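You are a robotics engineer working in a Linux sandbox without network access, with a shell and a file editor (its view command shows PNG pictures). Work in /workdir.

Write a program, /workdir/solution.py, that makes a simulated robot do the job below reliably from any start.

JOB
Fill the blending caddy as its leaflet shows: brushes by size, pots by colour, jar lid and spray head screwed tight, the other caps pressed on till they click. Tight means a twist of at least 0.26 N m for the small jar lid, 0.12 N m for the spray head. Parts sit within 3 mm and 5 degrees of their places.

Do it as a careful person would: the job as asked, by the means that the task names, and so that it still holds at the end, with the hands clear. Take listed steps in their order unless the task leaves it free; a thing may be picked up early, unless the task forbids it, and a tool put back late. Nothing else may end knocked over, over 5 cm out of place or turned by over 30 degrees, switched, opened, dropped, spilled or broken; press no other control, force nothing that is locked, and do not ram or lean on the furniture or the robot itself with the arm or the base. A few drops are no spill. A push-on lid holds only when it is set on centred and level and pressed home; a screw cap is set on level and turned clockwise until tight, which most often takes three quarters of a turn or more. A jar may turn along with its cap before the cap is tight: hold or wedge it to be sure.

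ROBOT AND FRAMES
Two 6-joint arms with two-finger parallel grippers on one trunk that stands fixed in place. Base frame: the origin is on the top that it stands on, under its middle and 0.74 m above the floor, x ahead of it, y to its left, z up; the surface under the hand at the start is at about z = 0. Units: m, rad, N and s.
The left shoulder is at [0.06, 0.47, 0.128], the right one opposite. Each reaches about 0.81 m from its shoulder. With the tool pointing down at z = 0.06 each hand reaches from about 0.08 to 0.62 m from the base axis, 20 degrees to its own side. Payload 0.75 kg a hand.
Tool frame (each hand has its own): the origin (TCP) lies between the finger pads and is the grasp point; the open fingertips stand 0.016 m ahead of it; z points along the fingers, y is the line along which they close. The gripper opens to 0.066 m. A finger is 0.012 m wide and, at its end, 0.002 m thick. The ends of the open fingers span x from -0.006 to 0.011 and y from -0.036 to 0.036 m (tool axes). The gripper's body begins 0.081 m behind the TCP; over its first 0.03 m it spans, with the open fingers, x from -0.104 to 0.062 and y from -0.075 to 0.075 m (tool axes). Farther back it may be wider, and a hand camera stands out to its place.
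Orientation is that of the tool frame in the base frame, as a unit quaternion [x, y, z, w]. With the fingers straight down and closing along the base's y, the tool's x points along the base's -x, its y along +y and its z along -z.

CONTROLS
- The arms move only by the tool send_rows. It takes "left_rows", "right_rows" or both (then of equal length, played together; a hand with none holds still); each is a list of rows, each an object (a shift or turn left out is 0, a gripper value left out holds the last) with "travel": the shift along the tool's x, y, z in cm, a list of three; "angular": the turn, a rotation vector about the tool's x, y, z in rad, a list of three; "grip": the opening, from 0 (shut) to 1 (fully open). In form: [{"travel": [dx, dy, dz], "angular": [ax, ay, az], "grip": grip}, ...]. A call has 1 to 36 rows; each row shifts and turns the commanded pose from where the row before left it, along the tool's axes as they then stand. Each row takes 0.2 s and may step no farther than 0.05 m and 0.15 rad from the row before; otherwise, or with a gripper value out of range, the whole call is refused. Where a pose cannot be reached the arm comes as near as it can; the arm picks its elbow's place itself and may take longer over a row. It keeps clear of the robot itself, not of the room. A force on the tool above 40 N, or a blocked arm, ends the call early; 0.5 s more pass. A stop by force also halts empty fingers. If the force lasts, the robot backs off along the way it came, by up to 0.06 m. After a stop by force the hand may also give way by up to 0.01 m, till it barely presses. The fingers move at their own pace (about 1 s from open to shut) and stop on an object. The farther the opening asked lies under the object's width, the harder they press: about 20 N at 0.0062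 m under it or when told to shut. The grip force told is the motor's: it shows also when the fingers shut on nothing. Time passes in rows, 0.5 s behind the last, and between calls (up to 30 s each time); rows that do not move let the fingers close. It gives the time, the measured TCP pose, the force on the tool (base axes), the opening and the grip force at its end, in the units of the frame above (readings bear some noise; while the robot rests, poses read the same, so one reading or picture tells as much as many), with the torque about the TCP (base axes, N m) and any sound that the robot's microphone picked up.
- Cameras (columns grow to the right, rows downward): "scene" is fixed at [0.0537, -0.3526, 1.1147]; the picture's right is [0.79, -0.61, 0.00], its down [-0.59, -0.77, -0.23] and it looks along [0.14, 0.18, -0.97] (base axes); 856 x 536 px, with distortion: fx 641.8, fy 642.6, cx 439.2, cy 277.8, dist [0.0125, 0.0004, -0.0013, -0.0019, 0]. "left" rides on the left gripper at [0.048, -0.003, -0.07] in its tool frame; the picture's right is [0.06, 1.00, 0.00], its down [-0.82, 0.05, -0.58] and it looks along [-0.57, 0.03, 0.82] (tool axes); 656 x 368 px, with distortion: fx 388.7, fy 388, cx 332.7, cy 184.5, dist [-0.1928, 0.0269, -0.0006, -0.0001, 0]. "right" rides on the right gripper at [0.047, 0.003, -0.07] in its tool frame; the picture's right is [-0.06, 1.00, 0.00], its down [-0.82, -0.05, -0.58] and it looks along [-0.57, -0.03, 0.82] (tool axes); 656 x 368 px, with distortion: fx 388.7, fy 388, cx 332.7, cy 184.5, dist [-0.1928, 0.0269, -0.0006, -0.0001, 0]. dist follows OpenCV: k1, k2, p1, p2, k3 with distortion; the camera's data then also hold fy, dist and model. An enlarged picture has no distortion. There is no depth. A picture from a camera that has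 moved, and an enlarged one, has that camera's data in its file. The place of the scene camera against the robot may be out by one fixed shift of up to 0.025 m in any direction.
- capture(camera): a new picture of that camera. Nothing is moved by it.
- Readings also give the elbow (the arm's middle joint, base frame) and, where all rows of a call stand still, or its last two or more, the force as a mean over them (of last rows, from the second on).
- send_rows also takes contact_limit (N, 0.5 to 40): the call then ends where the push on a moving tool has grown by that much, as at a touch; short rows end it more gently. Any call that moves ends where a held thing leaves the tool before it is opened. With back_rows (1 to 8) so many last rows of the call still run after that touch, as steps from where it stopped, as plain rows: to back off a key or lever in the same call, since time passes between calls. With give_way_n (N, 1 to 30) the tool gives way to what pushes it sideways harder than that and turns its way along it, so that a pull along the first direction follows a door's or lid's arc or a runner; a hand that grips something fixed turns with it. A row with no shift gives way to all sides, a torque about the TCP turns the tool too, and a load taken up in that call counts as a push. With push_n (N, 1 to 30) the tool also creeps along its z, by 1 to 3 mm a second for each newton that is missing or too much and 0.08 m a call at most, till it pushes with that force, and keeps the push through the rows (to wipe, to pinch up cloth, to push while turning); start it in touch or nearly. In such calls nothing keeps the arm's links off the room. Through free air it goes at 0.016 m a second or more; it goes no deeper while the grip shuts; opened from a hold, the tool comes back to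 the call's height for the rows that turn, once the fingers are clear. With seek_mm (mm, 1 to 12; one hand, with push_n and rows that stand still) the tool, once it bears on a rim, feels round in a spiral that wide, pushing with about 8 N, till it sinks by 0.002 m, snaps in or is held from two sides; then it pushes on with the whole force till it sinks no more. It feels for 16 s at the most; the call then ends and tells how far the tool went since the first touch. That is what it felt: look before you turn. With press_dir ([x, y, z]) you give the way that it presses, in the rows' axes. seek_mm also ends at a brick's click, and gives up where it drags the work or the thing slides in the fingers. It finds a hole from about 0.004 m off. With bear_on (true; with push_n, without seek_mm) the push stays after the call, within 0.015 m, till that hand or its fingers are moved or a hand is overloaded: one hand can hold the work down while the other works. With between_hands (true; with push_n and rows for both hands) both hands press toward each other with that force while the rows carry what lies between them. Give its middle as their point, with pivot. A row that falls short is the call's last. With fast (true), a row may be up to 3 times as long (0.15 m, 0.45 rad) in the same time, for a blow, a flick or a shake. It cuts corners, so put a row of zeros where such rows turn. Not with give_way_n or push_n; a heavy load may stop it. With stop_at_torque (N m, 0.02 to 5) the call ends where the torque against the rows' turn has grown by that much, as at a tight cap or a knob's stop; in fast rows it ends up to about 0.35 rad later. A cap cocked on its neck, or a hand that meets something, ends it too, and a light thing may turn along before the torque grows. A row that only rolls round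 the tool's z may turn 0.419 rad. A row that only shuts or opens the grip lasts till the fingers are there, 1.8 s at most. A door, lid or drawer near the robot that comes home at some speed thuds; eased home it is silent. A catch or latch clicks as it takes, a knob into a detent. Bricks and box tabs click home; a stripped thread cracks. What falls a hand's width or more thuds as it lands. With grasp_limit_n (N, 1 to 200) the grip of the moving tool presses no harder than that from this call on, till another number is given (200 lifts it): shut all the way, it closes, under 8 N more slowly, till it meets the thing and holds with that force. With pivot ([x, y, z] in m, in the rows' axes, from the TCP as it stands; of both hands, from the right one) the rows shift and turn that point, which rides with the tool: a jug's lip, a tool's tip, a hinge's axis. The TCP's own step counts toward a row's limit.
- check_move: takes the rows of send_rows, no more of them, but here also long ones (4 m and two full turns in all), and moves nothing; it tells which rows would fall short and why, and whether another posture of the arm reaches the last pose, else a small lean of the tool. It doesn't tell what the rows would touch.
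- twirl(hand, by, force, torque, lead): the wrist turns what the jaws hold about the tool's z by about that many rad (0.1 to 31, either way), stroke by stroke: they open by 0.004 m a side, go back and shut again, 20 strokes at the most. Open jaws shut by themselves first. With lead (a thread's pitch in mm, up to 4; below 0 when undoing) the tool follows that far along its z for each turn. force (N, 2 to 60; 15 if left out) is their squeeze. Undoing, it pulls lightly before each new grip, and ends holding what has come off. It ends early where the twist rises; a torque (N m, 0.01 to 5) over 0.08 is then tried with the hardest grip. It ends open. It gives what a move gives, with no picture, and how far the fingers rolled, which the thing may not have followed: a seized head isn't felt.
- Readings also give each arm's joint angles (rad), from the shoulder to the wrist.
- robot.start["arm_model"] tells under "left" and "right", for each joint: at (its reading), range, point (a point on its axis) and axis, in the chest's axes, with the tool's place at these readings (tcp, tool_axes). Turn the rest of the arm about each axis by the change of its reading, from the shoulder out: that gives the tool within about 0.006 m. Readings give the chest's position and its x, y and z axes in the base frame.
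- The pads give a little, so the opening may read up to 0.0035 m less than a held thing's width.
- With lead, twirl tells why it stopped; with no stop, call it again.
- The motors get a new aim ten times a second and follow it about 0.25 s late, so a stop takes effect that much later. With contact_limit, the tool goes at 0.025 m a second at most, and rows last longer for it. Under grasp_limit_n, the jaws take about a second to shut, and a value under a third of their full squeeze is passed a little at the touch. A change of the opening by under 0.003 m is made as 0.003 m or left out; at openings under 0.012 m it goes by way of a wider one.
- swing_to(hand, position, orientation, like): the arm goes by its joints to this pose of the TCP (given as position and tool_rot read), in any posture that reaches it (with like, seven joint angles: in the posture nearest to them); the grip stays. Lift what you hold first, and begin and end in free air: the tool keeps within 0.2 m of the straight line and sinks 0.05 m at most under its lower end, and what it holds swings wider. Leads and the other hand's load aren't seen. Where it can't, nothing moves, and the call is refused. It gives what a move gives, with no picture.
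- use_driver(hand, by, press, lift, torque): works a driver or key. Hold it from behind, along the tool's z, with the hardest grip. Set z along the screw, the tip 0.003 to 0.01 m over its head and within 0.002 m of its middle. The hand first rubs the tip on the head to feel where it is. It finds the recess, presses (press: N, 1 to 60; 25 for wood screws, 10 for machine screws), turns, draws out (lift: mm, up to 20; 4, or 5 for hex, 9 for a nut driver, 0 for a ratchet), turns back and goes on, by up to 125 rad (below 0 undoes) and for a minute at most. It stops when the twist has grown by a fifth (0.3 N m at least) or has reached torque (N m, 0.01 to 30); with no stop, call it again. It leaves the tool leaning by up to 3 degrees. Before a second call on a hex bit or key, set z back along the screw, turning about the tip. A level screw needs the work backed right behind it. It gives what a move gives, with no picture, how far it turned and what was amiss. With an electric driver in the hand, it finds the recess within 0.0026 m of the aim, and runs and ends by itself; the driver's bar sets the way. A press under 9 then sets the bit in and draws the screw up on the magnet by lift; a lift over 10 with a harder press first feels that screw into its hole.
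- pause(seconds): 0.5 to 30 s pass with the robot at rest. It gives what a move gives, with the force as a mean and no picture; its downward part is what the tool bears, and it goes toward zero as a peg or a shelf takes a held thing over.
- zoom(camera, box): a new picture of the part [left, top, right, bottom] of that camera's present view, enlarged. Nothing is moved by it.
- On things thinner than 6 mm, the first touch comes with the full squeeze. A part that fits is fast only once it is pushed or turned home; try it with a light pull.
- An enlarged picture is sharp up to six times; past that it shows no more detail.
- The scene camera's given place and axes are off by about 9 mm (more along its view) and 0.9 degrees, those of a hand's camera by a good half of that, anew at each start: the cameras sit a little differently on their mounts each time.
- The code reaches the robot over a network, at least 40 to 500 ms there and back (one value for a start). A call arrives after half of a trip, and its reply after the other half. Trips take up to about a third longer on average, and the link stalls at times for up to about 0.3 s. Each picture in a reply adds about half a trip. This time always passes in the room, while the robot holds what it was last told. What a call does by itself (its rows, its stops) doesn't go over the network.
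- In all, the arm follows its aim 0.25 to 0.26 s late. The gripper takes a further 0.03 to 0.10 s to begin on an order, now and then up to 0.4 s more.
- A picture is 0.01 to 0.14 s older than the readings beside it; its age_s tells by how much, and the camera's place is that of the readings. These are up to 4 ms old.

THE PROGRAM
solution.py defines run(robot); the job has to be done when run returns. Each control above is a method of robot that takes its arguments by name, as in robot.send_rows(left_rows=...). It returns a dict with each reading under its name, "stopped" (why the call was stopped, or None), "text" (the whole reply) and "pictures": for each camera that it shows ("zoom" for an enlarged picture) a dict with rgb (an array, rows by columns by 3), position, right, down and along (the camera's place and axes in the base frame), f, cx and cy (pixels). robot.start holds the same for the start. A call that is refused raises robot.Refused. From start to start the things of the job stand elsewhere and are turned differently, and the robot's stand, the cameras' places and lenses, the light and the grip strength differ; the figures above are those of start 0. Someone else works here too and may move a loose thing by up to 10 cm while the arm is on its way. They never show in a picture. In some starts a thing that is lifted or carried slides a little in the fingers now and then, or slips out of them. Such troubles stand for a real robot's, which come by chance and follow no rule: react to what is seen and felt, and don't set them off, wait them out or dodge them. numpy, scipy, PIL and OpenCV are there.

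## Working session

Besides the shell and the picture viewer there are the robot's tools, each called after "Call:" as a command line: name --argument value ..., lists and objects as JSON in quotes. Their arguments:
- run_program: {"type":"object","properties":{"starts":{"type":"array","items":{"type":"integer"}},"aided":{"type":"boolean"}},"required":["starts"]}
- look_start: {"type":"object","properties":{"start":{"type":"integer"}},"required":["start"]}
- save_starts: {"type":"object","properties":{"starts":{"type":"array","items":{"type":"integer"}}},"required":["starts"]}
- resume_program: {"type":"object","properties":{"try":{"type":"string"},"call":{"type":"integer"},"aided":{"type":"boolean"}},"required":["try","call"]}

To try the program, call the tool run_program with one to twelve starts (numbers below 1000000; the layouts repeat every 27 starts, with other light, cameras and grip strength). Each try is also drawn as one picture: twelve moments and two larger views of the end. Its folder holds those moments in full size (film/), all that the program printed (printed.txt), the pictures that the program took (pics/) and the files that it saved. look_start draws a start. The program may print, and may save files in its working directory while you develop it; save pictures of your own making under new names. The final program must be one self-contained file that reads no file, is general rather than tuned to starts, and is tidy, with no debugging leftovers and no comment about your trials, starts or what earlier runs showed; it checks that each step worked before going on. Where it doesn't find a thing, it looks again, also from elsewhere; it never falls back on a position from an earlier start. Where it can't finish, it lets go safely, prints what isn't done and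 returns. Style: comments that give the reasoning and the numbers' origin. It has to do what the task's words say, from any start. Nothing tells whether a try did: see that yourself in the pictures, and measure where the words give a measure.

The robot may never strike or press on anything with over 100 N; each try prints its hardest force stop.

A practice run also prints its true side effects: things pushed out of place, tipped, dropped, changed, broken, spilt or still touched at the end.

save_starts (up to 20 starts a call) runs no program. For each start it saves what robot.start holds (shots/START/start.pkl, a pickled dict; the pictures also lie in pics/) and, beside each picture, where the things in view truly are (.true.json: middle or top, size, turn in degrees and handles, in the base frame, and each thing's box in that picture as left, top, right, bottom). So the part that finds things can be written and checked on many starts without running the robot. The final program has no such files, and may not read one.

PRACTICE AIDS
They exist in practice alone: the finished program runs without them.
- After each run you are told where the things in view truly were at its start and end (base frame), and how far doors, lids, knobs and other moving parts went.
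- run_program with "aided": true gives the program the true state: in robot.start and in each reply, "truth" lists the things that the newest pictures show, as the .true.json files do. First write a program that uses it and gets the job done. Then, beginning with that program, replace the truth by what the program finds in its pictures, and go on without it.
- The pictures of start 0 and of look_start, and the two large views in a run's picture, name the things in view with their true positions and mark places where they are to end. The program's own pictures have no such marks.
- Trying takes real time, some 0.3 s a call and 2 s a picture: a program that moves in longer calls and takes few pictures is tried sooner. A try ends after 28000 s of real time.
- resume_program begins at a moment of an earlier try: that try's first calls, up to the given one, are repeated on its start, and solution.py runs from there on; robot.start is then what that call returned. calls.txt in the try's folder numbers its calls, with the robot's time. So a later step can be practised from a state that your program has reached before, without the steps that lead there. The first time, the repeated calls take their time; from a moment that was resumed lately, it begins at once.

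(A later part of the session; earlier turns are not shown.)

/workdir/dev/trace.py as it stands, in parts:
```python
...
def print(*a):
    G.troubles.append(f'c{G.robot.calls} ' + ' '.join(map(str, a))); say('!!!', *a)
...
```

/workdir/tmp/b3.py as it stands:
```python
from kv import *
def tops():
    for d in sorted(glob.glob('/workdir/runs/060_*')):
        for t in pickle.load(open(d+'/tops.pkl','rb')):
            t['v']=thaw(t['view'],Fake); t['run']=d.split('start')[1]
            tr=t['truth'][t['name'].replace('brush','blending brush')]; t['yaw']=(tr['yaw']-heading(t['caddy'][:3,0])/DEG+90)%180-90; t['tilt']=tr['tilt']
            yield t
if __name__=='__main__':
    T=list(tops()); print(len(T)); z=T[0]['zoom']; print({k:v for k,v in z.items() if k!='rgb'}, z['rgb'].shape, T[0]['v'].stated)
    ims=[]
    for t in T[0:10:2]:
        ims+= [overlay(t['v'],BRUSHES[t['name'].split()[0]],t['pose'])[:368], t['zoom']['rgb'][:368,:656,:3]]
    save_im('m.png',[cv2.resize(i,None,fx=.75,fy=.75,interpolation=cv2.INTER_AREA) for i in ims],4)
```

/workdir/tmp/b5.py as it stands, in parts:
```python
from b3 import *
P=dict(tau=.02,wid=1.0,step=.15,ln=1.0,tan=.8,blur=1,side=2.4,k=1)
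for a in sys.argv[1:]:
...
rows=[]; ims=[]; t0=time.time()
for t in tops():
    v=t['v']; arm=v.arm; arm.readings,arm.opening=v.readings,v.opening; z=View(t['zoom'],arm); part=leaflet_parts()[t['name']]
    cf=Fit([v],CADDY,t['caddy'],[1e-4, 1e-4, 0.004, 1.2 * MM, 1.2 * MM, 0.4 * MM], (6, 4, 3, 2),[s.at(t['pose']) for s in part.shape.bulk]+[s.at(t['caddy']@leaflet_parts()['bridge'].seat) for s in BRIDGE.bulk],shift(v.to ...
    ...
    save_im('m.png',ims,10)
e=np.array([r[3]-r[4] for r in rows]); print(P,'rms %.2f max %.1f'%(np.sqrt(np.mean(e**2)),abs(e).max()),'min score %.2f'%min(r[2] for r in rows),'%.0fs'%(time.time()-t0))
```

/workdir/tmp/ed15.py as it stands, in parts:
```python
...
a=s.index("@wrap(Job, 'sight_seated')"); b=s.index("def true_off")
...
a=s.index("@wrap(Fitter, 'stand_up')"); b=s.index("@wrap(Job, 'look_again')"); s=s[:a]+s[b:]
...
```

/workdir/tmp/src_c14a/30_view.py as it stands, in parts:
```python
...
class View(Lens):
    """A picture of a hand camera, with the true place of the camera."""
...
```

```bash
cd /workdir; cat src/20_arm.py
```

```text
# ------------------------------------------------------------------------------------------------
# The arms
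# ------------------------------------------------------------------------------------------------

# Link lengths and joint ranges of robot.start["arm_model"], for joint angles of zero with upper
# arm, forearm and hand all pointing up.
UPPER_ARM = np.array([0.05955, 0, 0.3])
FOREARM = 0.3
HAND = shift([0, 0, 0.1997]) @ twist([0, -0.0008, -0.0008, 0, 0, 0])
JOINT_LOW = np.array([-3.054, -1.815, 0.39, -3.054, 0.2, -3.054])   # elbow and wrist are kept bent one way
JOINT_HIGH = np.array([3.054, 1.221, 3.106, 3.054, 2.199, 3.054])
JOINT_RESERVE = 0.05    # the command leads a joint by up to 0.04 rad and has to stay in range too
FULL_OPENING = 0.066

# Mass (kg), link number and centre of the moving links, as published for this make of arm.
LINK_MASSES = [(0.79, 1, [0.02, 0, 0.2]), (0.74, 3, [0, 0, 0.16]),
               (0.115, 4, [0, 0, 0.04]), (0.6, 5, [-0.012, 0, 0.11])]
# How far each joint gives way per N m, and how far friction lets it trail its command (rad; at
# the shoulder more with the load). Measured by approaching poses from both sides.
GIVE = np.array([4.3, 2.7, 3.5, 11.5, 9.5, 38]) * 1e-3
FRICTION_LAG = np.array([4.5, 6, 7.3, 2.3, 2, 4.5]) * 1e-3
FRICTION_LAG_PER_LOAD = np.array([0, 0.85, 0, 0, 0, 0]) * 1e-3
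MAX_ROWS = 36


def link_frames(angles):
    """The frame behind each of the six joints and that of the tool, from the shoulder."""
    waist = turn(2, angles[..., 0])
    upper = waist @ turn(1, angles[..., 1])
    elbow = upper @ shift(UPPER_ARM) @ turn(1, angles[..., 2])
    fore = elbow @ turn(2, angles[..., 3])
    wrist = fore @ shift(FOREARM * Z) @ turn(1, angles[..., 4])
    roll = wrist @ turn(2, angles[..., 5])
    return np.stack([waist, upper, elbow, fore, wrist, roll, roll @ HAND], -3)


def joint_axes(frames):
    """A point on each joint's axis, and the axis."""
    axes = [frames[..., joint, :3, axis] for joint, axis in enumerate((2, 1, 1, 2, 1, 2))]
    return frames[..., :6, :3, 3], np.stack(axes, -2)


def joint_torques(frames, point, force, moment=0 * Z):
    """What a force at a point and a moment amount to at each joint."""
    pivots, axes = joint_axes(frames)
    return np.sum(axes * (np.cross(point[..., None, :] - pivots, force) + moment), -1)


def weight_torques(frames):
    return sum(joint_torques(frames, spot(frames[..., link, :, :], centre), -9.81 * mass * Z)
               * (np.arange(6) <= link) for mass, link, centre in LINK_MASSES)


def solve_angles(tool):
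    """Joint angles, elbow up, for a tool pose from the shoulder; NaN where it is out of reach."""
    roll = tool @ inverse(HAND)
    wrist = roll[..., :3, 3]
    upper, kink = length(UPPER_ARM), np.arctan2(UPPER_ARM[0], UPPER_ARM[2])
    cosine = (length(wrist) ** 2 - upper ** 2 - FOREARM ** 2) / (2 * upper * FOREARM)
    bend = np.arccos(np.clip(cosine, -1, 1))
    waist = heading(wrist)
    shoulder = (np.arctan2(length(wrist[..., :2]), wrist[..., 2]) - kink
                - np.arctan2(FOREARM * np.sin(bend), upper + FOREARM * np.cos(bend)))
    rest = inverse(turn(2, waist) @ turn(1, shoulder + bend + kink)) @ roll
    angles = np.stack([waist, shoulder, bend + kink, heading(rest[..., :3, 2]),
                       np.arccos(np.clip(rest[..., 2, 2], -1, 1)),
                       np.arctan2(rest[..., 2, 1], -rest[..., 2, 0])], -1)
    # Nearly stretched (under 0.35 rad of bend), the arm can no longer be steered along its length.
    return np.where(bend[..., None] > 0.35, angles, np.nan)


def span(a, b):
    """About how far the hand's outermost parts move between two postures, in metres."""
    return length((a - b) * [0.5, 0.5, 0.4, 0.22, 0.22, 0.11])


class Arm:
    """One arm, steered by its true joint angles.

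    The motors' readings are off by constant angles, and the joints sag and trail their command.
    Calibration gives the first, and the second is added to every command. What is left is a
    scatter of about 0.5 mm at the end of each move, which only short, guided steps get below.
    """

    # Expected size of what calibration finds: joint offsets, flexing per N m at shoulder and
    # elbow, the camera on its mount (turn, shift) and the arm on the table (turn, shift).
    SPREAD = np.r_[[0.04] * 6, [0.001] * 2, [0.008] * 3, [0.006] * 3, [0.002] * 3, [0.003] * 3]

    def __init__(self, robot, name):
        self.robot, self.name = robot, name
        side = 1 if name == 'left' else -1
        self.shoulder = shift([0.06, 0.47 * side, 0.128])
        self.signs = np.array([-side, 1, 1, -side, 1, -side])    # the left arm is a mirror image
        self.held = None            # the part in the fingers
        self.hold = None            # how it is meant to be held, while the fingers are at it
        self.origin = None          # where it was taken from
        self.first_grasp = None     # its pose in the tool frame when it was taken
        self.grasp = None           # and when it was last seen
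        self.sent = None            # the commanded pose, which the rows are relative to
        self.sides = np.zeros(6)    # the way each joint last moved
        self.trim = np.zeros(6)     # what the command lacked at the last fine move
        self.white = None           # the colour of the bare table in this arm's camera
        self.heard = ''             # the sounds since this was last cleared
        self.calibrate(np.zeros(len(self.SPREAD)))
        self.take_readings(robot.start)
        self.goal = self.angles
        picture = robot.start['pictures'][name]
        self.stated_mount = inverse(self.stated_tool(self.readings)) @ stated_camera(picture)
        self.lens = View(picture, self)    # to work out what the camera would show

    # -- geometry --

    def calibrate(self, errors):
        self.errors = errors
        self.offsets = errors[:6]
        self.flex = np.r_[0, errors[6:8], 0, 0, 0]
        self.mount_error = twist(errors[8:14])
        self.base = self.shoulder @ twist(errors[14:20])

    def true_angles(self, readings):
        angles = readings + self.offsets
        return angles + self.flex * weight_torques(link_frames(angles))

    def tool_at(self, angles):
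        return self.base @ link_frames(angles)[..., 6, :, :]

    def stated_tool(self, readings):
        return self.shoulder @ link_frames(readings)[..., 6, :, :]

    def in_range(self, angles):
        """Within the joints' ranges, with the wrist off the waist's axis, which it cannot be steered across."""
        readings, shoulder = angles - self.offsets, angles[..., 1]
        out = UPPER_ARM[0] * np.cos(shoulder) + UPPER_ARM[2] * np.sin(shoulder) + FOREARM * np.sin(shoulder + angles[..., 2])
        return np.all((readings > JOINT_LOW + JOINT_RESERVE) & (readings < JOINT_HIGH - JOINT_RESERVE), -1) & (out > 0.08)

    def angles_for(self, tool):
        """True joint angles for true tool poses; NaN where the arm cannot take them."""
        angles = solve_angles(inverse(self.base) @ tool)
        angles = wrapped(angles - self.offsets) + self.offsets
        return np.where(self.in_range(angles)[..., None], angles, np.nan)

    @property
    def angles(self):
        return self.true_angles(self.readings)

    @property
    def tool(self):
        return self.tool_at(self.angles)

    @property
    def mount(self):
        return self.stated_mount @ self.mount_error

    def cargo(self):
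        return [] if self.held is None else [solid.at(self.tool @ self.grasp) for solid in self.held.shape.bulk]

    def holds_its_width(self):
        """The pads give, so that the opening reads up to 3.5 mm less than the part is wide."""
        return max(self.hold.width - 5 * MM, 0.8 * MM) < self.opening < self.hold.width + 2 * MM

    # -- talking to the robot --

    def take_readings(self, reply):
        """Joint readings come in steps of 0.1 degree; the TCP's 0.1 mm steps sharpen them."""
        coarse = np.array(reply[self.name + '_joint angles'])[[0, 1, 3, 4, 5, 6]] * self.signs
        frames = self.shoulder @ link_frames(coarse)
        pivots, axes = joint_axes(frames)
        lever = np.cross(axes, frames[6, :3, 3] - pivots).T
        miss = np.array(reply[self.name + '_position']) - frames[6, :3, 3]
        self.readings = coarse + lever.T @ np.linalg.solve(lever @ lever.T + 0.06 ** 2 * np.eye(3), miss)
        self.opening = reply[self.name + '_gripper_width']
        self.moment = np.array(reply[self.name + '_moment'])
        self.heard += ' '.join(line for line in reply['text'].split('\n') if line.startswith('heard'))

    def commands(self, path, sides, load=None):
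        """Motor commands that bring the joints to these angles and let the tool bear a load."""
        frames = link_frames(path)
        weight = weight_torques(frames)
        torque = -weight
        if load is not None:
            torque = torque + joint_torques(frames, frames[..., 6, :3, 3], load[:3], load[3:])
        lag = sides * (FRICTION_LAG + FRICTION_LAG_PER_LOAD * abs(torque))
        return path - self.offsets - self.flex * weight + GIVE * torque + lag + self.trim

    def take_hold(self):
        """Command the pose that the arm is in. After a stop the commanded pose isn't known."""
        command = self.commands(self.angles, 0 * self.sides)
        pose = self.stated_tool(command)
        like = np.insert(command * self.signs, 2, 0)
        try:
            reply = self.robot.swing_to(hand=self.name, position=pose[:3, 3].tolist(), like=like.tolist(),
                                        orientation=Rotation.from_matrix(pose[:3, :3]).as_quat().tolist())
        except self.robot.Refused as refusal:
            raise Trouble(f'the {self.name} arm takes no command: {refusal}')
        self.sent = pose
        self.take_readings(reply)

    def send(self, commands, grips=None):
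        """Send motor commands, one per row."""
        if self.sent is None:
            self.take_hold()
        self.send_poses(self.stated_tool(commands), grips)

    def send_poses(self, poses, grips=None):
        """Send tool poses as the robot reckons them, in as many calls as it takes."""
        rows, last = [], self.sent
        for index, pose in enumerate(poses):
            step = untwist(inverse(last) @ pose)
            pieces = int(max(length(step[:3]) / 0.148, length(step[3:]) / 0.049)) + 1
            for piece in range(1, pieces + 1):
                part = untwist(inverse(twist(step * (piece - 1) / pieces)) @ twist(step * piece / pieces))
                rows.append({'travel': (part[3:] * 100).tolist(), 'angular': part[:3].tolist()})
                if grips is not None:
                    rows[-1]['grip'] = float(np.clip(grips[index] / FULL_OPENING, 0, 1))
            last = pose
        for first in range(0, len(rows), MAX_ROWS):
            self.sent = None
            reply = self.robot.send_rows(**{self.name + '_rows': rows[first:first + MAX_ROWS]})
            self.take_readings(reply)
            if reply['stopped']:
                raise Trouble(f'the {self.name} arm was stopped: {reply["stopped"]}')
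        self.sent = last

    # -- moving --

    def timed(self, path, speed):
        """One set of angles per row along a path, starting and ending gently."""
        steps = untwist(inverse(self.tool_at(path[:-1])) @ self.tool_at(path[1:]))
        rows = np.max([length(steps[:, 3:]) / 0.035, length(steps[:, :3]) / 0.135,
                       abs(np.diff(path, axis=0)).max(1) / 0.16], 0) / speed
        along = np.r_[0, np.cumsum(rows + 1e-9)]
        count = int(np.ceil(along[-1] + min(2, along[-1])))
        pace = np.minimum(np.minimum(np.arange(1, count + 1), np.arange(count, 0, -1)), 3)
        marks = np.cumsum(pace) / pace.sum() * along[-1]
        return np.stack([np.interp(marks, along, column) for column in path.T], 1)

    def follow(self, *legs, speed=1.0, opening=None, load=None, free=True):
        """Go along paths in joint space, slowing down between them. A free move has to arrive."""
        anchor = self.angles
        path = np.vstack([self.timed(leg, speed) for leg in legs])
        self.trim = self.trim * np.exp(-span(anchor, path[-1]) / 0.1)
        sides = []
        for angles in path:
            going = abs(angles - anchor) > 0.003    # less than that is within the scatter
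            self.sides = np.where(going, np.sign(angles - anchor), self.sides)
            anchor = np.where(going, angles, anchor)
            sides.append(self.sides)
        self.goal = path[-1]
        self.send(self.commands(path, np.array(sides), load), None if opening is None else [opening] * len(path))
        # Nearly stretched, the arm stops up to 0.02 m short of a posture by friction alone.
        if free and span(self.angles, self.goal) > 0.03:
            self.sent = None
            raise Trouble(f'the {self.name} arm fell short by {span(self.angles, self.goal):.3f} m')

    def guide(self, pose, touching=False, load=None):
        """One short step that also makes up for what the last one missed. It tells how far the
        tool stays above the pose. Where it may touch something, only a slow drift in height is made up for."""
        now, aim = self.angles, self.tool_at(self.goal)
        if touching:
            aim[2, 3] = np.clip(aim[2, 3], self.tool[2, 3] - 0.4 * MM, self.tool[2, 3] + 0.4 * MM)
        aim, goal = self.angles_for(np.array([aim, pose]))
        if np.isnan([aim, goal]).any():
            raise Trouble(f'the {self.name} arm is at the end of its reach')
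        # Gain and ramp were tuned on the arm: they leave about 0.5 mm after four steps.
        self.trim = self.trim + 0.45 * (aim - now)
        self.sides = np.clip((goal - now) / 0.002, -1, 1)
        self.goal = goal
        self.send(self.commands(goal[None], self.sides, load))
        return self.tool[2, 3] - pose[2, 3]

    def ease(self, angles):
        """1 for postures well within the arm's ranges, down to 0 where it is hard to steer."""
        readings = angles - self.offsets
        spare = np.minimum(readings - JOINT_LOW - [0, 0, 0.145, 0, 0, 0], JOINT_HIGH - readings)
        return np.clip(spare / [0.3, 0.3, 0.5, 0.3, 0.35, 0.3], 0, 1).min(-1)

    def line(self, *poses, start=None):
        """The joint path that takes the tool straight from pose to pose."""
        start = self.angles if start is None else start
        tools, last = [], self.tool_at(start)
        for pose in poses:
            step = untwist(inverse(last) @ pose)
            count = int(max(length(step[:3]) / 0.03, length(step[3:]) / 0.006)) + 1
            tools.append(last @ twist(np.arange(1, count + 1)[:, None] / count * step))
            last = pose
        path = np.vstack([start, self.angles_for(np.concatenate(tools))])
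        if not abs(np.diff(path, axis=0)).max() < 0.35:
            raise Trouble(f'the {self.name} arm cannot go straight there')
        return path

    def seek(self):
        """Let the tool feel round for a hole in a small spiral, pressing down lightly."""
        down = -self.tool[2, :3]
        reply = self.robot.send_rows(**{self.name + '_rows': [{}, {}]}, push_n=8, seek_mm=3, press_dir=down.tolist())
        self.take_readings(reply)
        self.sent, self.goal = None, self.angles

    def roll(self, angle):
        """Turn the last joint alone. It tells the moment against that turn, with the joint's friction."""
        if self.sent is None:
            self.take_hold()
        steps = np.linspace(0, angle, int(abs(angle) / 0.14) + 2)[1:]
        self.send_poses(self.sent @ turn(2, steps))
        self.goal = self.angles
        return -np.sign(angle) * self.moment @ self.stated_tool(self.readings)[:3, 2]

    def grip(self, opening):
        """Move the fingers only, and wait for them. Under a full squeeze a thin tube would read as nothing."""
        if self.sent is None:
            self.take_hold()
        row = {'grip': float(np.clip(opening / FULL_OPENING, 0, 1))}
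        thin = opening == 0 and self.hold.width < 6 * MM
        reply = self.robot.send_rows(**{self.name + '_rows': [row]}, grasp_limit_n=12 if thin else 200)
        self.take_readings(reply)
        if reply['stopped']:
            self.sent = None
```

```bash
cd /workdir; ls runs | tail -20; grep -h "seated.*brush" runs/060_*/log.txt | head -40; cat tmp/lg.sh
```

```text
053_start30
053_start32
053_start33
053_start36
053_start39
053_start40
053_start43
053_start47
053_start50
053_start53
053_start54
057_start33
058_start6
059_start6
060_start10
060_start11
060_start2
060_start4
060_start7
060_start8
c185 t313   seated black brush 61/71 merit 0.50 off (0.9 -2.6 0.1) (-1.3 -0.0 0.0) mid (0.9 -0.1) true (0.5 0.9) tilt 1 yaw -7
c252 t381   seated red brush 62/67 merit 0.68 off (0.2 -2.1 -0.1) (-1.3 0.1 0.1) mid (0.4 0.5) true (0.5 0.1) tilt 0 yaw 12
c318 t451   seated blue brush 88/119 merit 0.58 off (0.4 0.8 -2.4) (-0.4 0.6 -0.4) mid (1.5 1.5) true (3.0 2.4) tilt 2 yaw 10
c387 t531   seated green brush 57/67 merit 0.63 off (0.4 -2.2 -0.4) (-0.5 -0.1 0.0) mid (0.3 -1.3) true (0.2 0.5) tilt 0 yaw -19
c454 t601   seated white brush 46/61 merit 0.66 off (-0.2 -1.1 -0.2) (-0.3 -0.3 -0.0) mid (-0.7 -0.5) true (0.4 1.7) tilt 0 yaw 2
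c187 t344   seated black brush 49/53 merit 0.55 off (1.6 2.6 -0.2) (1.6 -0.9 -0.1) mid (-0.1 -0.6) true (-1.0 -0.4) tilt 0 yaw -10
c256 t416   seated red brush 51/59 merit 0.59 off (-0.4 -2.5 -0.3) (-1.4 1.1 0.0) mid (1.8 0.2) true (1.8 1.6) tilt 2 yaw 1
c324 t487   seated blue brush 51/58 merit 0.66 off (0.4 -2.5 -0.4) (-1.1 0.1 0.0) mid (0.7 -0.4) true (-0.2 -1.6) tilt 0 yaw 3
c391 t558   seated green brush 40/50 merit 0.53 off (1.8 0.2 0.0) (-0.1 0.0 0.0) mid (1.8 0.4) true (1.0 -1.2) tilt 0 yaw -4
c461 t633   seated white brush 47/52 merit 0.74 off (-1.5 -2.0 -0.3) (-0.4 1.2 -0.0) mid (0.7 -1.3) true (2.0 1.9) tilt 3 yaw 9
c188 t333   seated black brush 55/59 merit 0.52 off (-0.2 -1.7 -0.3) (-0.8 -0.0 -0.1) mid (-0.3 -0.2) true (-0.1 0.1) tilt 0 yaw 0
c256 t404   seated red brush 59/61 merit 0.73 off (-0.5 -4.0 -0.6) (-2.0 -0.6 -0.0) mid (-1.6 -0.2) true (-1.0 1.2) tilt 1 yaw 7
c322 t473   seated blue brush 53/56 merit 0.71 off (0.6 -1.1 -0.1) (-0.7 -0.1 0.0) mid (0.3 0.3) true (0.9 0.0) tilt 0 yaw -3
c390 t546   seated green brush 47/54 merit 0.62 off (-0.2 -0.7 -0.2) (-0.4 0.4 -0.0) mid (0.6 0.0) true (0.8 -1.1) tilt 0 yaw 3
c467 t626   seated white brush 47/58 merit 0.63 off (-0.5 -3.2 -0.4) (-1.2 0.6 -0.0) mid (0.6 -1.0) true (0.9 -0.1) tilt 0 yaw -1
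c188 t355   seated black brush 59/66 merit 0.44 off (0.4 -0.6 0.2) (-0.6 -1.1 0.1) mid (-1.9 0.6) true (-2.6 0.7) tilt 1 yaw -11
c256 t434   seated red brush 57/63 merit 0.61 off (-1.0 -3.7 -0.6) (-1.4 0.4 -0.0) mid (-0.3 -1.0) true (-0.4 -0.7) tilt 0 yaw 0
c322 t506   seated blue brush 53/56 merit 0.71 off (0.2 -0.5 -0.1) (-0.5 -0.1 0.0) mid (0.0 0.4) true (-0.4 0.3) tilt 0 yaw -2
c390 t582   seated green brush 53/59 merit 0.57 off (-0.1 -0.9 -0.2) (-0.5 -0.0 -0.0) mid (-0.1 -0.0) true (-0.4 0.2) tilt 0 yaw -2
c466 t667   seated white brush 40/48 merit 0.72 off (-1.6 -0.3 -0.1) (-0.2 0.4 -0.0) mid (-0.9 -0.1) true (-1.6 0.8) tilt 0 yaw -11
c188 t341   seated black brush 56/60 merit 0.51 off (0.6 -1.9 -0.4) (-0.4 -1.5 -0.0) mid (-2.4 -1.1) true (-3.3 0.8) tilt 2 yaw -1
c257 t412   seated red brush 54/57 merit 0.70 off (-2.0 -4.2 -0.5) (-1.7 0.8 0.0) mid (-0.6 -0.9) true (-1.2 -0.7) tilt 0 yaw -6
c326 t497   seated blue brush 56/57 merit 0.71 off (-1.7 -3.7 -0.5) (-2.1 0.1 0.0) mid (-1.6 0.2) true (-1.4 2.4) tilt 1 yaw 1
c396 t570   seated green brush 44/48 merit 0.62 off (-1.1 -2.4 -0.3) (-1.0 1.1 -0.0) mid (0.8 -0.5) true (1.7 1.5) tilt 2 yaw 5
c466 t644   seated white brush 42/43 merit 0.78 off (-0.4 -1.9 -0.2) (-0.7 0.2 0.0) mid (-0.0 -0.6) true (-0.3 -1.2) tilt 0 yaw -6
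c188 t316   seated black brush 50/56 merit 0.50 off (-0.7 2.6 -0.2) (1.7 0.4 0.0) mid (-0.1 -0.8) true (-0.1 -0.8) tilt 0 yaw -9
c256 t383   seated red brush 52/62 merit 0.58 off (-1.6 -5.1 -0.6) (-2.1 1.0 0.1) mid (0.4 -0.9) true (0.8 -0.9) tilt 0 yaw 2
c327 t462   seated blue brush 48/60 merit 0.63 off (-0.2 -2.0 -0.4) (-1.0 0.2 0.0) mid (0.2 -0.0) true (-0.2 -1.0) tilt 0 yaw 1
c394 t532   seated green brush 35/45 merit 0.51 off (1.3 -0.8 -0.1) (-0.5 -0.3 0.0) mid (0.8 0.1) true (-0.1 -1.2) tilt 0 yaw -7
c463 t599   seated white brush 39/45 merit 0.75 off (-1.0 -1.3 -0.2) (-0.4 0.2 0.0) mid (-0.6 -0.6) true (-1.1 -1.4) tilt 0 yaw -4
#!/bin/bash
# compact view of a log: lg.sh RUN [from-call [to-call]]
awk -v a=${2:-0} -v b=${3:-99999} '{c=substr($1,2)+0; if(c>=a&&c<=b) print}' /workdir/runs/$1/log.txt | sed 's/ t[0-9]* / /; s/   */ /g; s/the \(left\|right\) tool went.*//' | grep -v '^c[0-9]* ==' | grep -v 'insert' | awk '{printf "%s%s", ($2=="take"||$2=="!!!"?"\n":" |"), ($2=="take"||$2=="!!!"?$0:substr($0,index($0,$2)))}' | sed 's/descend touch/d/g; s/turned ([^)]*)//g; s/merit /m/g; s/in hand/ih/g; s/seat moved//g; s/side ([^)]*)//g; s/clicked before //g; s/  */ /g; s/BLOCKED/B/g'; echo
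```

```bash
cd /workdir; cat > solution.py <<'EOF'
def run(robot):
    for box in ([200, 100, 360, 260], [200, 100, 300, 300], [200, 100, 364, 192], [200.5, 100.2, 280.7, 180.1], [-10, 100, 150, 260]):
        try:
            r = robot.zoom(camera='right', box=box)
            z = r['pictures']['zoom']
            print(box, z['rgb'].shape, z['f'], z.get('fy'), z['cx'], z['cy'], z['along'], list(r.keys()))
        except robot.Refused as e:
            print(box, 'refused', e)
EOF
cat build.py; cat dev/harness.py
```

```text
"""build.py [dev/exp.py]  -> solution.py (with harness if an experiment is given); always writes dev/lib.py"""
import sys,glob
body=''.join(open(f).read() for f in sorted(glob.glob('/workdir/src/*.py')))
h=open('/workdir/dev/harness.py').read()
open('/workdir/dev/lib.py','w').write(body+'\n\n'+h)
if len(sys.argv)>1:
    if sys.argv[1]=='final': open('/workdir/solution.py','w').write(body.rstrip()+'\n')
    else: open('/workdir/solution.py','w').write(body+'\n\n'+h+''.join(open(f).read() for f in sys.argv[1:]))
# ---- development harness (not part of the final program) ----
import pickle, time, traceback, os, zlib
np.set_printoptions(precision=4, suppress=True, linewidth=180)


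class Spy:
    def __init__(self, robot, calls=0):
        self.robot, self.calls, self.start, self.Refused = robot, calls, robot.start, robot.Refused
        self.t0, self.spent, self.now, self.last, self.pics = time.time(), 0, 0, robot.start, 0

    def __getattr__(self, name):
        def call(**kw):
            self.calls += 1
            t = time.time()
            r = getattr(self.robot, name)(**kw)
            self.spent += time.time() - t
            self.now = r.get('time', self.now); self.last = r
            self.pics += name in ('capture', 'zoom')
            return r
        return call

    def stamp(self):
        return f'[c{self.calls} p{self.pics} sim {self.now:.0f} real {time.time() - self.t0:.0f} wait {self.spent:.0f}]'


SHAPES = {**BRUSHES, 'cjar': CAPPED[JAR_LID], 'cbottle': CAPPED[SPRAY_HEAD]}
LOGN = [0]; FITS = []
def overlay(v, shape, pose, im=None, col=(0, 255, 0)):
    if im is None: im = (np.clip(v.smooth(.5) / 215, 0, 1) ** .75 * 255).astype(np.uint8)
    e = shape.edges(spot(inverse(pose), v.eye)); px, _, vis = e.seen_from(v, pose)
    for p in px[vis]: cv2.circle(im, tuple(np.rint(p * 8).astype(int)), 6, col, -1, cv2.LINE_AA, 3)
    return im
_fit_init = Fit.__init__
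def _fit(self, views, *a, **k):
    _fit_init(self, views, *a, **k); self.views = views
Fit.__init__ = _fit


def freeze(o, memo=None):
    """Plain-data copy of the program's objects."""
    memo = {} if memo is None else memo
    if id(o) in memo: return memo[id(o)][0]
    if isinstance(o, Spy): return {'__class': 'robot'}
    if type(o).__module__ == Spy.__module__:
        for k, v in list(globals().items()) + [(('SHAPES', k), v) for k, v in globals().get('SHAPES', {}).items()]:
            if v is o: return {'__class': 'global', 'name': k}
        d = {'__class': type(o).__name__}; memo[id(o)] = d, o
        for k, v in vars(o).items():
            if k == 'fingers': continue
            d[k] = {'__class': 'png', 'data': cv2.imencode('.png', v)[1].tobytes()} if k == 'rgb' else freeze(v, memo)
        return d
    if isinstance(o, dict): return {k: freeze(v, memo) for k, v in o.items()}
    if isinstance(o, (list, tuple)): return type(o)(freeze(v, memo) for v in o)
    return o


def thaw(d, robot=None, memo=None, top=True):
    memo = {} if memo is None else memo
    def go(d):
        if id(d) in memo: return memo[id(d)]
        if isinstance(d, dict) and '__class' in d:
            c = d['__class']
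            if c == 'robot': return robot
            if c == 'png': return cv2.imdecode(np.frombuffer(d['data'], np.uint8), 1)
            if c == 'global': return SHAPES[d['name'][1]] if isinstance(d['name'], tuple) else globals()[d['name']]
            o = object.__new__(globals()[c if c not in ('Workplace', 'Hands') else 'Job']); memo[id(d)] = o
            for k, v in d.items():
                if k not in ('__class', 'eye'): setattr(o, k, go(v))
            return o
        if isinstance(d, dict): return {k: go(v) for k, v in d.items()}
        if isinstance(d, (list, tuple)): return type(d)(go(v) for v in d)
        return d
    o = go(d)
    for v in memo.values():
        if isinstance(v, Workplace) and not hasattr(v, 'back_wall'): v.back_wall = max(.68, v.leaflets[0][0, 3] + .2)
    for v in memo.values():
        if isinstance(v, View):
            pose = v.pose
            if not getattr(v, 'keep', False): v.place()
    return o


def dump(name, o):
    pickle.dump(freeze(o), open(name, 'wb'))


def undump(name, robot=None):
    return thaw(pickle.load(open(name, 'rb')), robot)




def view_from(path, arm, opening=.066):
    import json
    j = json.load(open(path[:-4] + '.json')); j['rgb'] = cv2.imread(path)[:, :, ::-1]
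    keep = arm.readings, arm.opening
    arm.readings = solve_angles(inverse(arm.shoulder) @ stated_camera(j) @ inverse(arm.stated_mount)); arm.opening = opening
    v = View(j, arm); arm.readings, arm.opening = keep
    return v


def renew(w):
    """Bring a survey-time state of an older build up to date."""
    w.leaflets = list(shift([[0.46, -0.26, 0], [0.46, -0.6, 0], [0.52, 0.46, 0]]) @ turn(1, LEAFLET.LEAN))
    w.parts, w.block, w.stocked, w.random = leaflet_parts(), Part('block', BLOCK), False, np.random.default_rng(1)
    w.clutter = None
    for a in w.arms: a.heard, a.first_grasp, a.origin, a.hold = '', None, None, None
```

Call:
run_program --starts '[0]' --aided true

```text
start 0: the program ran to its end; ended at 3 s after 5 calls; force stops 0; side effects: none; picture: runs/061_start0/film.png
truly, at the start (base frame, m): blending caddy middle [0.295, -0.17, 0.045], turned -90.0 degrees; white paint pot middle [0.265, 0.032, 0.022], turned -83.0 degrees; teal paint pot middle [0.208, 0.104, 0.022], turned -146.0 degrees; blue paint pot middle [0.17, 0.043, 0.022], turned -89.0 degrees; purple paint pot middle [0.282, 0.102, 0.022], turned -91.0 degrees; small mist bottle middle [0.459, 0.052, 0.037], turned -173.0 degrees; small retarder jar middle [0.407, 0.203, 0.031], turned -96.0 degrees; rinse cup middle [0.477, -0.259, 0.033], turned -83.0 degrees; brush bridge middle [0.345, -0.355, 0.005], turned 0.0 degrees; white blending brush middle [0.343, -0.514, 0.018], turned 88.0 degrees; green blending brush middle [0.348, -0.411, 0.019], turned 88.0 degrees; blue blending brush middle [0.341, -0.621, 0.02], turned 88.0 degrees; red blending brush middle [0.351, -0.465, 0.021], turned 88.0 degrees; black blending brush middle [0.349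, -0.569, 0.021], turned 88.0 degrees; white pot lid middle [0.309, 0.18, 0.006], turned -82.0 degrees; teal pot lid middle [0.357, 0.02, 0.006], turned -90.0 degrees
truly, at the end (base frame, m): blending caddy middle [0.295, -0.17, 0.045], turned -90.0 degrees; white paint pot middle [0.265, 0.032, 0.022], turned -83.0 degrees; teal paint pot middle [0.208, 0.104, 0.022], turned -146.0 degrees; blue paint pot middle [0.17, 0.043, 0.022], turned -89.0 degrees; purple paint pot middle [0.282, 0.102, 0.022], turned -91.0 degrees; small mist bottle middle [0.459, 0.052, 0.037], turned -173.0 degrees; small retarder jar middle [0.407, 0.203, 0.031], turned -96.0 degrees; rinse cup middle [0.477, -0.259, 0.033], turned -83.0 degrees; brush bridge middle [0.345, -0.355, 0.005], turned 0.0 degrees; white blending brush middle [0.343, -0.514, 0.018], turned 88.0 degrees; green blending brush middle [0.348, -0.411, 0.019], turned 88.0 degrees; blue blending brush middle [0.341, -0.621, 0.02], turned 88.0 degrees; red blending brush middle [0.351, -0.465, 0.021], turned 88.0 degrees; black blending brush middle [0.349, -0.569, 0.021], turned 88.0 degrees; white pot lid middle [0.309, 0.18, 0.006], turned -82.0 degrees; teal pot lid middle [0.357, 0.02, 0.006], turned -90.0 degrees
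[200, 100, 360, 260] (373, 656, 3) 875.3 None 451.3 196.9 [ 0.5623 -0.0406 -0.8259] ['stopped', 'text', '2.25 times; it has an f, cx and cy of its own', 'truth', 'pictures']
[200, 100, 300, 300] (373, 656, 3) 695.8 None 481.2 156.5 [ 0.5612 -0.0391 -0.8267] ['stopped', 'text', '1.79 times; it has an f, cx and cy of its own', 'truth', 'pictures']
[200, 100, 364, 192] (373, 656, 3) 1510.2 None 532.9 341.2 [ 0.5612 -0.0391 -0.8267] ['stopped', 'text', '3.89 times; it has an f, cx and cy of its own', 'truth', 'pictures']
[200.5, 100.2, 280.7, 180.1] (373, 656, 3) 1750.7 None 753.0 392.9 [ 0.5612 -0.0391 -0.8267] ['stopped', 'text', '4.50 times; it has an f, cx and cy of its own', 'truth', 'pictures']
[-10, 100, 150, 260] refused -10 is not a number from 0 to 656
```

```bash
cd /workdir/tmp; python3 - <<'EOF'
s=open('b5.py').read()
s=s.replace("P=dict(tau=.02,wid=1.0,step=.15,ln=1.0,tan=.8,blur=1,side=2.4,k=1)","P=dict(tau=.012,wid=.9,step=.15,ln=.97,tan=.8,blur=.6,side=4.5,k=.6,down=1)")
s=s.replace("z=View(t['zoom'],arm);","""zz=dict(t['zoom']); k=P['down']
    if k!=1:
        im=cv2.resize(np.ascontiguousarray(zz['rgb'][...,:3]),None,fx=1/k,fy=1/k,interpolation=cv2.INTER_AREA).astype(np.float32); im=cv2.GaussianBlur(im,(0,0),.5)+np.random.default_rng(0).normal(0,1.5,im.shape)
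        zz.update(rgb=np.uint8(np.clip(im,0,255)),f=zz['f']/k,cx=(zz['cx']+.5)/k-.5,cy=(zz['cy']+.5)/k-.5)
    z=View(zz,arm);""")
s=s.replace("e=np.array(","print('rep', np.sqrt(np.mean([(a[5]-b[5])**2+(a[6]-b[6])**2 for a,b in zip(rows[::2],rows[1::2])])).round(2), [round(min(r[2] for r in rows if r[1]==n),2) for n in ('bla','red','blu','gre','whi')])\ne=np.array(")
open('b5.py','w').write(s)
EOF
export OMP_NUM_THREADS=1; (python3 b5.py -v > b5.out &  python3 b5.py down=2; wait); cat b5.out
```

```text
rep 0.57 [np.float32(0.56), np.float32(0.46), np.float32(0.36), np.float32(0.35), np.float32(0.35)]
{'tau': 0.012, 'wid': 0.9, 'step': 0.15, 'ln': 0.97, 'tan': 0.8, 'blur': 0.6, 'side': 4.5, 'k': 0.6, 'down': 2.0} rms 0.61 max 2.5 min score 0.35 18s
10 bla sc 0.73 0.70 yaw -7.7 -7.8 true -7.4 top (1.7 2.1) (1.0 2.2) tilt 1 1 caddy 198 209 (-0.3 -0.3)
10 red sc 0.72 0.71 yaw 11.7 11.6 true 11.6 top (0.6 -0.2) (1.0 -0.4) tilt 0 0 caddy 254 276 (-0.7 0.0)
10 blu sc 0.63 0.66 yaw 9.2 9.2 true 9.6 top (5.5 7.2) (5.5 7.0) tilt 2 2 caddy 161 184 (-0.5 -0.2)
10 gre sc 0.54 0.54 yaw -19.9 -19.9 true -19.4 top (0.7 0.1) (0.3 -0.1) tilt 0 0 caddy 236 261 (-0.4 -0.1)
10 whi sc 0.55 0.53 yaw 1.7 2.1 true 1.6 top (-0.5 0.3) (-0.1 -0.0) tilt 0 0 caddy 171 188 (0.0 -0.4)
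11 bla sc 0.73 0.70 yaw -9.6 -9.6 true -9.6 top (-0.9 -0.6) (-0.3 -0.7) tilt 0 0 caddy 193 259 (-0.1 -0.5)
11 red sc 0.67 0.66 yaw 1.4 1.3 true 1.4 top (4.2 3.6) (4.4 3.6) tilt 2 2 caddy 233 296 (-0.1 -0.3)
11 blu sc 0.62 0.60 yaw 3.4 3.8 true 3.4 top (0.2 -0.4) (0.3 -0.6) tilt 0 0 caddy 264 295 (-0.1 -0.4)
11 gre sc 0.52 0.53 yaw -3.2 -4.2 true -3.6 top (0.7 -0.8) (1.6 -1.2) tilt 0 0 caddy 203 240 (-0.5 -0.4)
11 whi sc 0.54 0.57 yaw 9.4 8.9 true 9.4 top (6.1 5.9) (6.4 5.8) tilt 3 3 caddy 192 219 (-0.2 -0.3)
2 bla sc 0.69 0.64 yaw 0.1 0.1 true 0.1 top (-0.5 -0.3) (-0.6 -0.3) tilt 0 0 caddy 197 256 (0.0 -0.3)
2 red sc 0.65 0.60 yaw 6.5 6.6 true 7.1 top (-3.6 2.1) (-3.2 2.1) tilt 1 1 caddy 255 312 (-0.1 -0.4)
2 blu sc 0.55 0.59 yaw -2.5 -3.4 true -2.9 top (0.6 -0.1) (1.1 -0.3) tilt 0 0 caddy 267 296 (-0.0 -0.6)
2 gre sc 0.56 0.49 yaw 3.1 3.1 true 3.1 top (0.7 -0.6) (0.5 -0.9) tilt 0 0 caddy 238 281 (-0.2 -0.6)
2 whi sc 0.57 0.49 yaw -1.4 -1.9 true -0.9 top (1.6 -1.4) (1.9 -1.5) tilt 0 0 caddy 213 229 (-0.3 -0.6)
4 bla sc 0.70 0.66 yaw -11.2 -11.2 true -11.2 top (-3.7 3.3) (-3.4 3.3) tilt 1 1 caddy 206 228 (-0.2 -0.3)
4 red sc 0.63 0.56 yaw -0.2 -0.2 true -0.2 top (-0.5 -1.3) (-0.2 -1.3) tilt 0 0 caddy 248 267 (-0.4 -0.2)
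4 blu sc 0.53 0.53 yaw -2.2 -2.2 true -2.2 top (-0.6 -0.1) (-0.5 -0.4) tilt 0 0 caddy 231 250 (-0.2 -0.2)
4 gre sc 0.52 0.48 yaw -2.3 -2.7 true -2.2 top (0.0 -0.7) (0.3 -0.8) tilt 0 0 caddy 216 285 (-0.4 -0.1)
4 whi sc 0.47 0.44 yaw -10.8 -11.7 true -11.2 top (-0.4 0.3) (-0.1 -0.0) tilt 0 0 caddy 186 210 (-0.2 0.1)
7 bla sc 0.68 0.67 yaw -1.5 -1.5 true -1.5 top (-4.6 1.2) (-5.5 1.2) tilt 2 2 caddy 223 282 (-0.1 -0.1)
7 red sc 0.65 0.60 yaw -6.5 -6.5 true -6.5 top (-0.4 -1.2) (-0.7 -1.4) tilt 0 0 caddy 258 268 (-0.1 -0.0)
7 blu sc 0.58 0.52 yaw 0.5 0.5 true 0.5 top (-1.4 3.8) (-1.1 3.9) tilt 1 1 caddy 261 274 (0.0 -0.3)
7 gre sc 0.52 0.47 yaw 5.5 4.0 true 4.5 top (3.5 3.7) (4.4 3.7) tilt 2 2 caddy 263 304 (-0.2 -0.1)
7 whi sc 0.44 0.47 yaw -6.0 -6.5 true -6.4 top (-0.5 -1.9) (-0.3 -2.0) tilt 0 0 caddy 222 235 (0.3 -0.1)
8 bla sc 0.72 0.70 yaw -8.9 -8.9 true -8.9 top (1.3 -1.0) (0.7 -1.1) tilt 0 0 caddy 219 254 (-0.3 0.3)
8 red sc 0.67 0.62 yaw 2.1 1.6 true 2.1 top (1.2 -1.0) (1.1 -1.2) tilt 0 0 caddy 240 259 (-0.2 0.4)
8 blu sc 0.57 0.54 yaw 1.0 1.0 true 1.1 top (0.8 -0.4) (0.3 -0.6) tilt 0 0 caddy 240 279 (-0.2 0.3)
8 gre sc 0.52 0.54 yaw -5.9 -6.4 true -6.9 top (-0.1 -1.0) (0.4 -1.2) tilt 0 0 caddy 194 248 (-0.3 0.1)
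8 whi sc 0.54 0.56 yaw -3.9 -3.9 true -3.8 top (-1.0 -1.9) (-0.8 -2.0) tilt 0 0 caddy 170 167 (0.2 -0.1)
rep 0.48 [np.float32(0.64), np.float32(0.56), np.float32(0.52), np.float32(0.47), np.float32(0.44)]
{'tau': 0.012, 'wid': 0.9, 'step': 0.15, 'ln': 0.97, 'tan': 0.8, 'blur': 0.6, 'side': 4.5, 'k': 0.6, 'down': 1} rms 0.38 max 1.0 min score 0.44 18s
```

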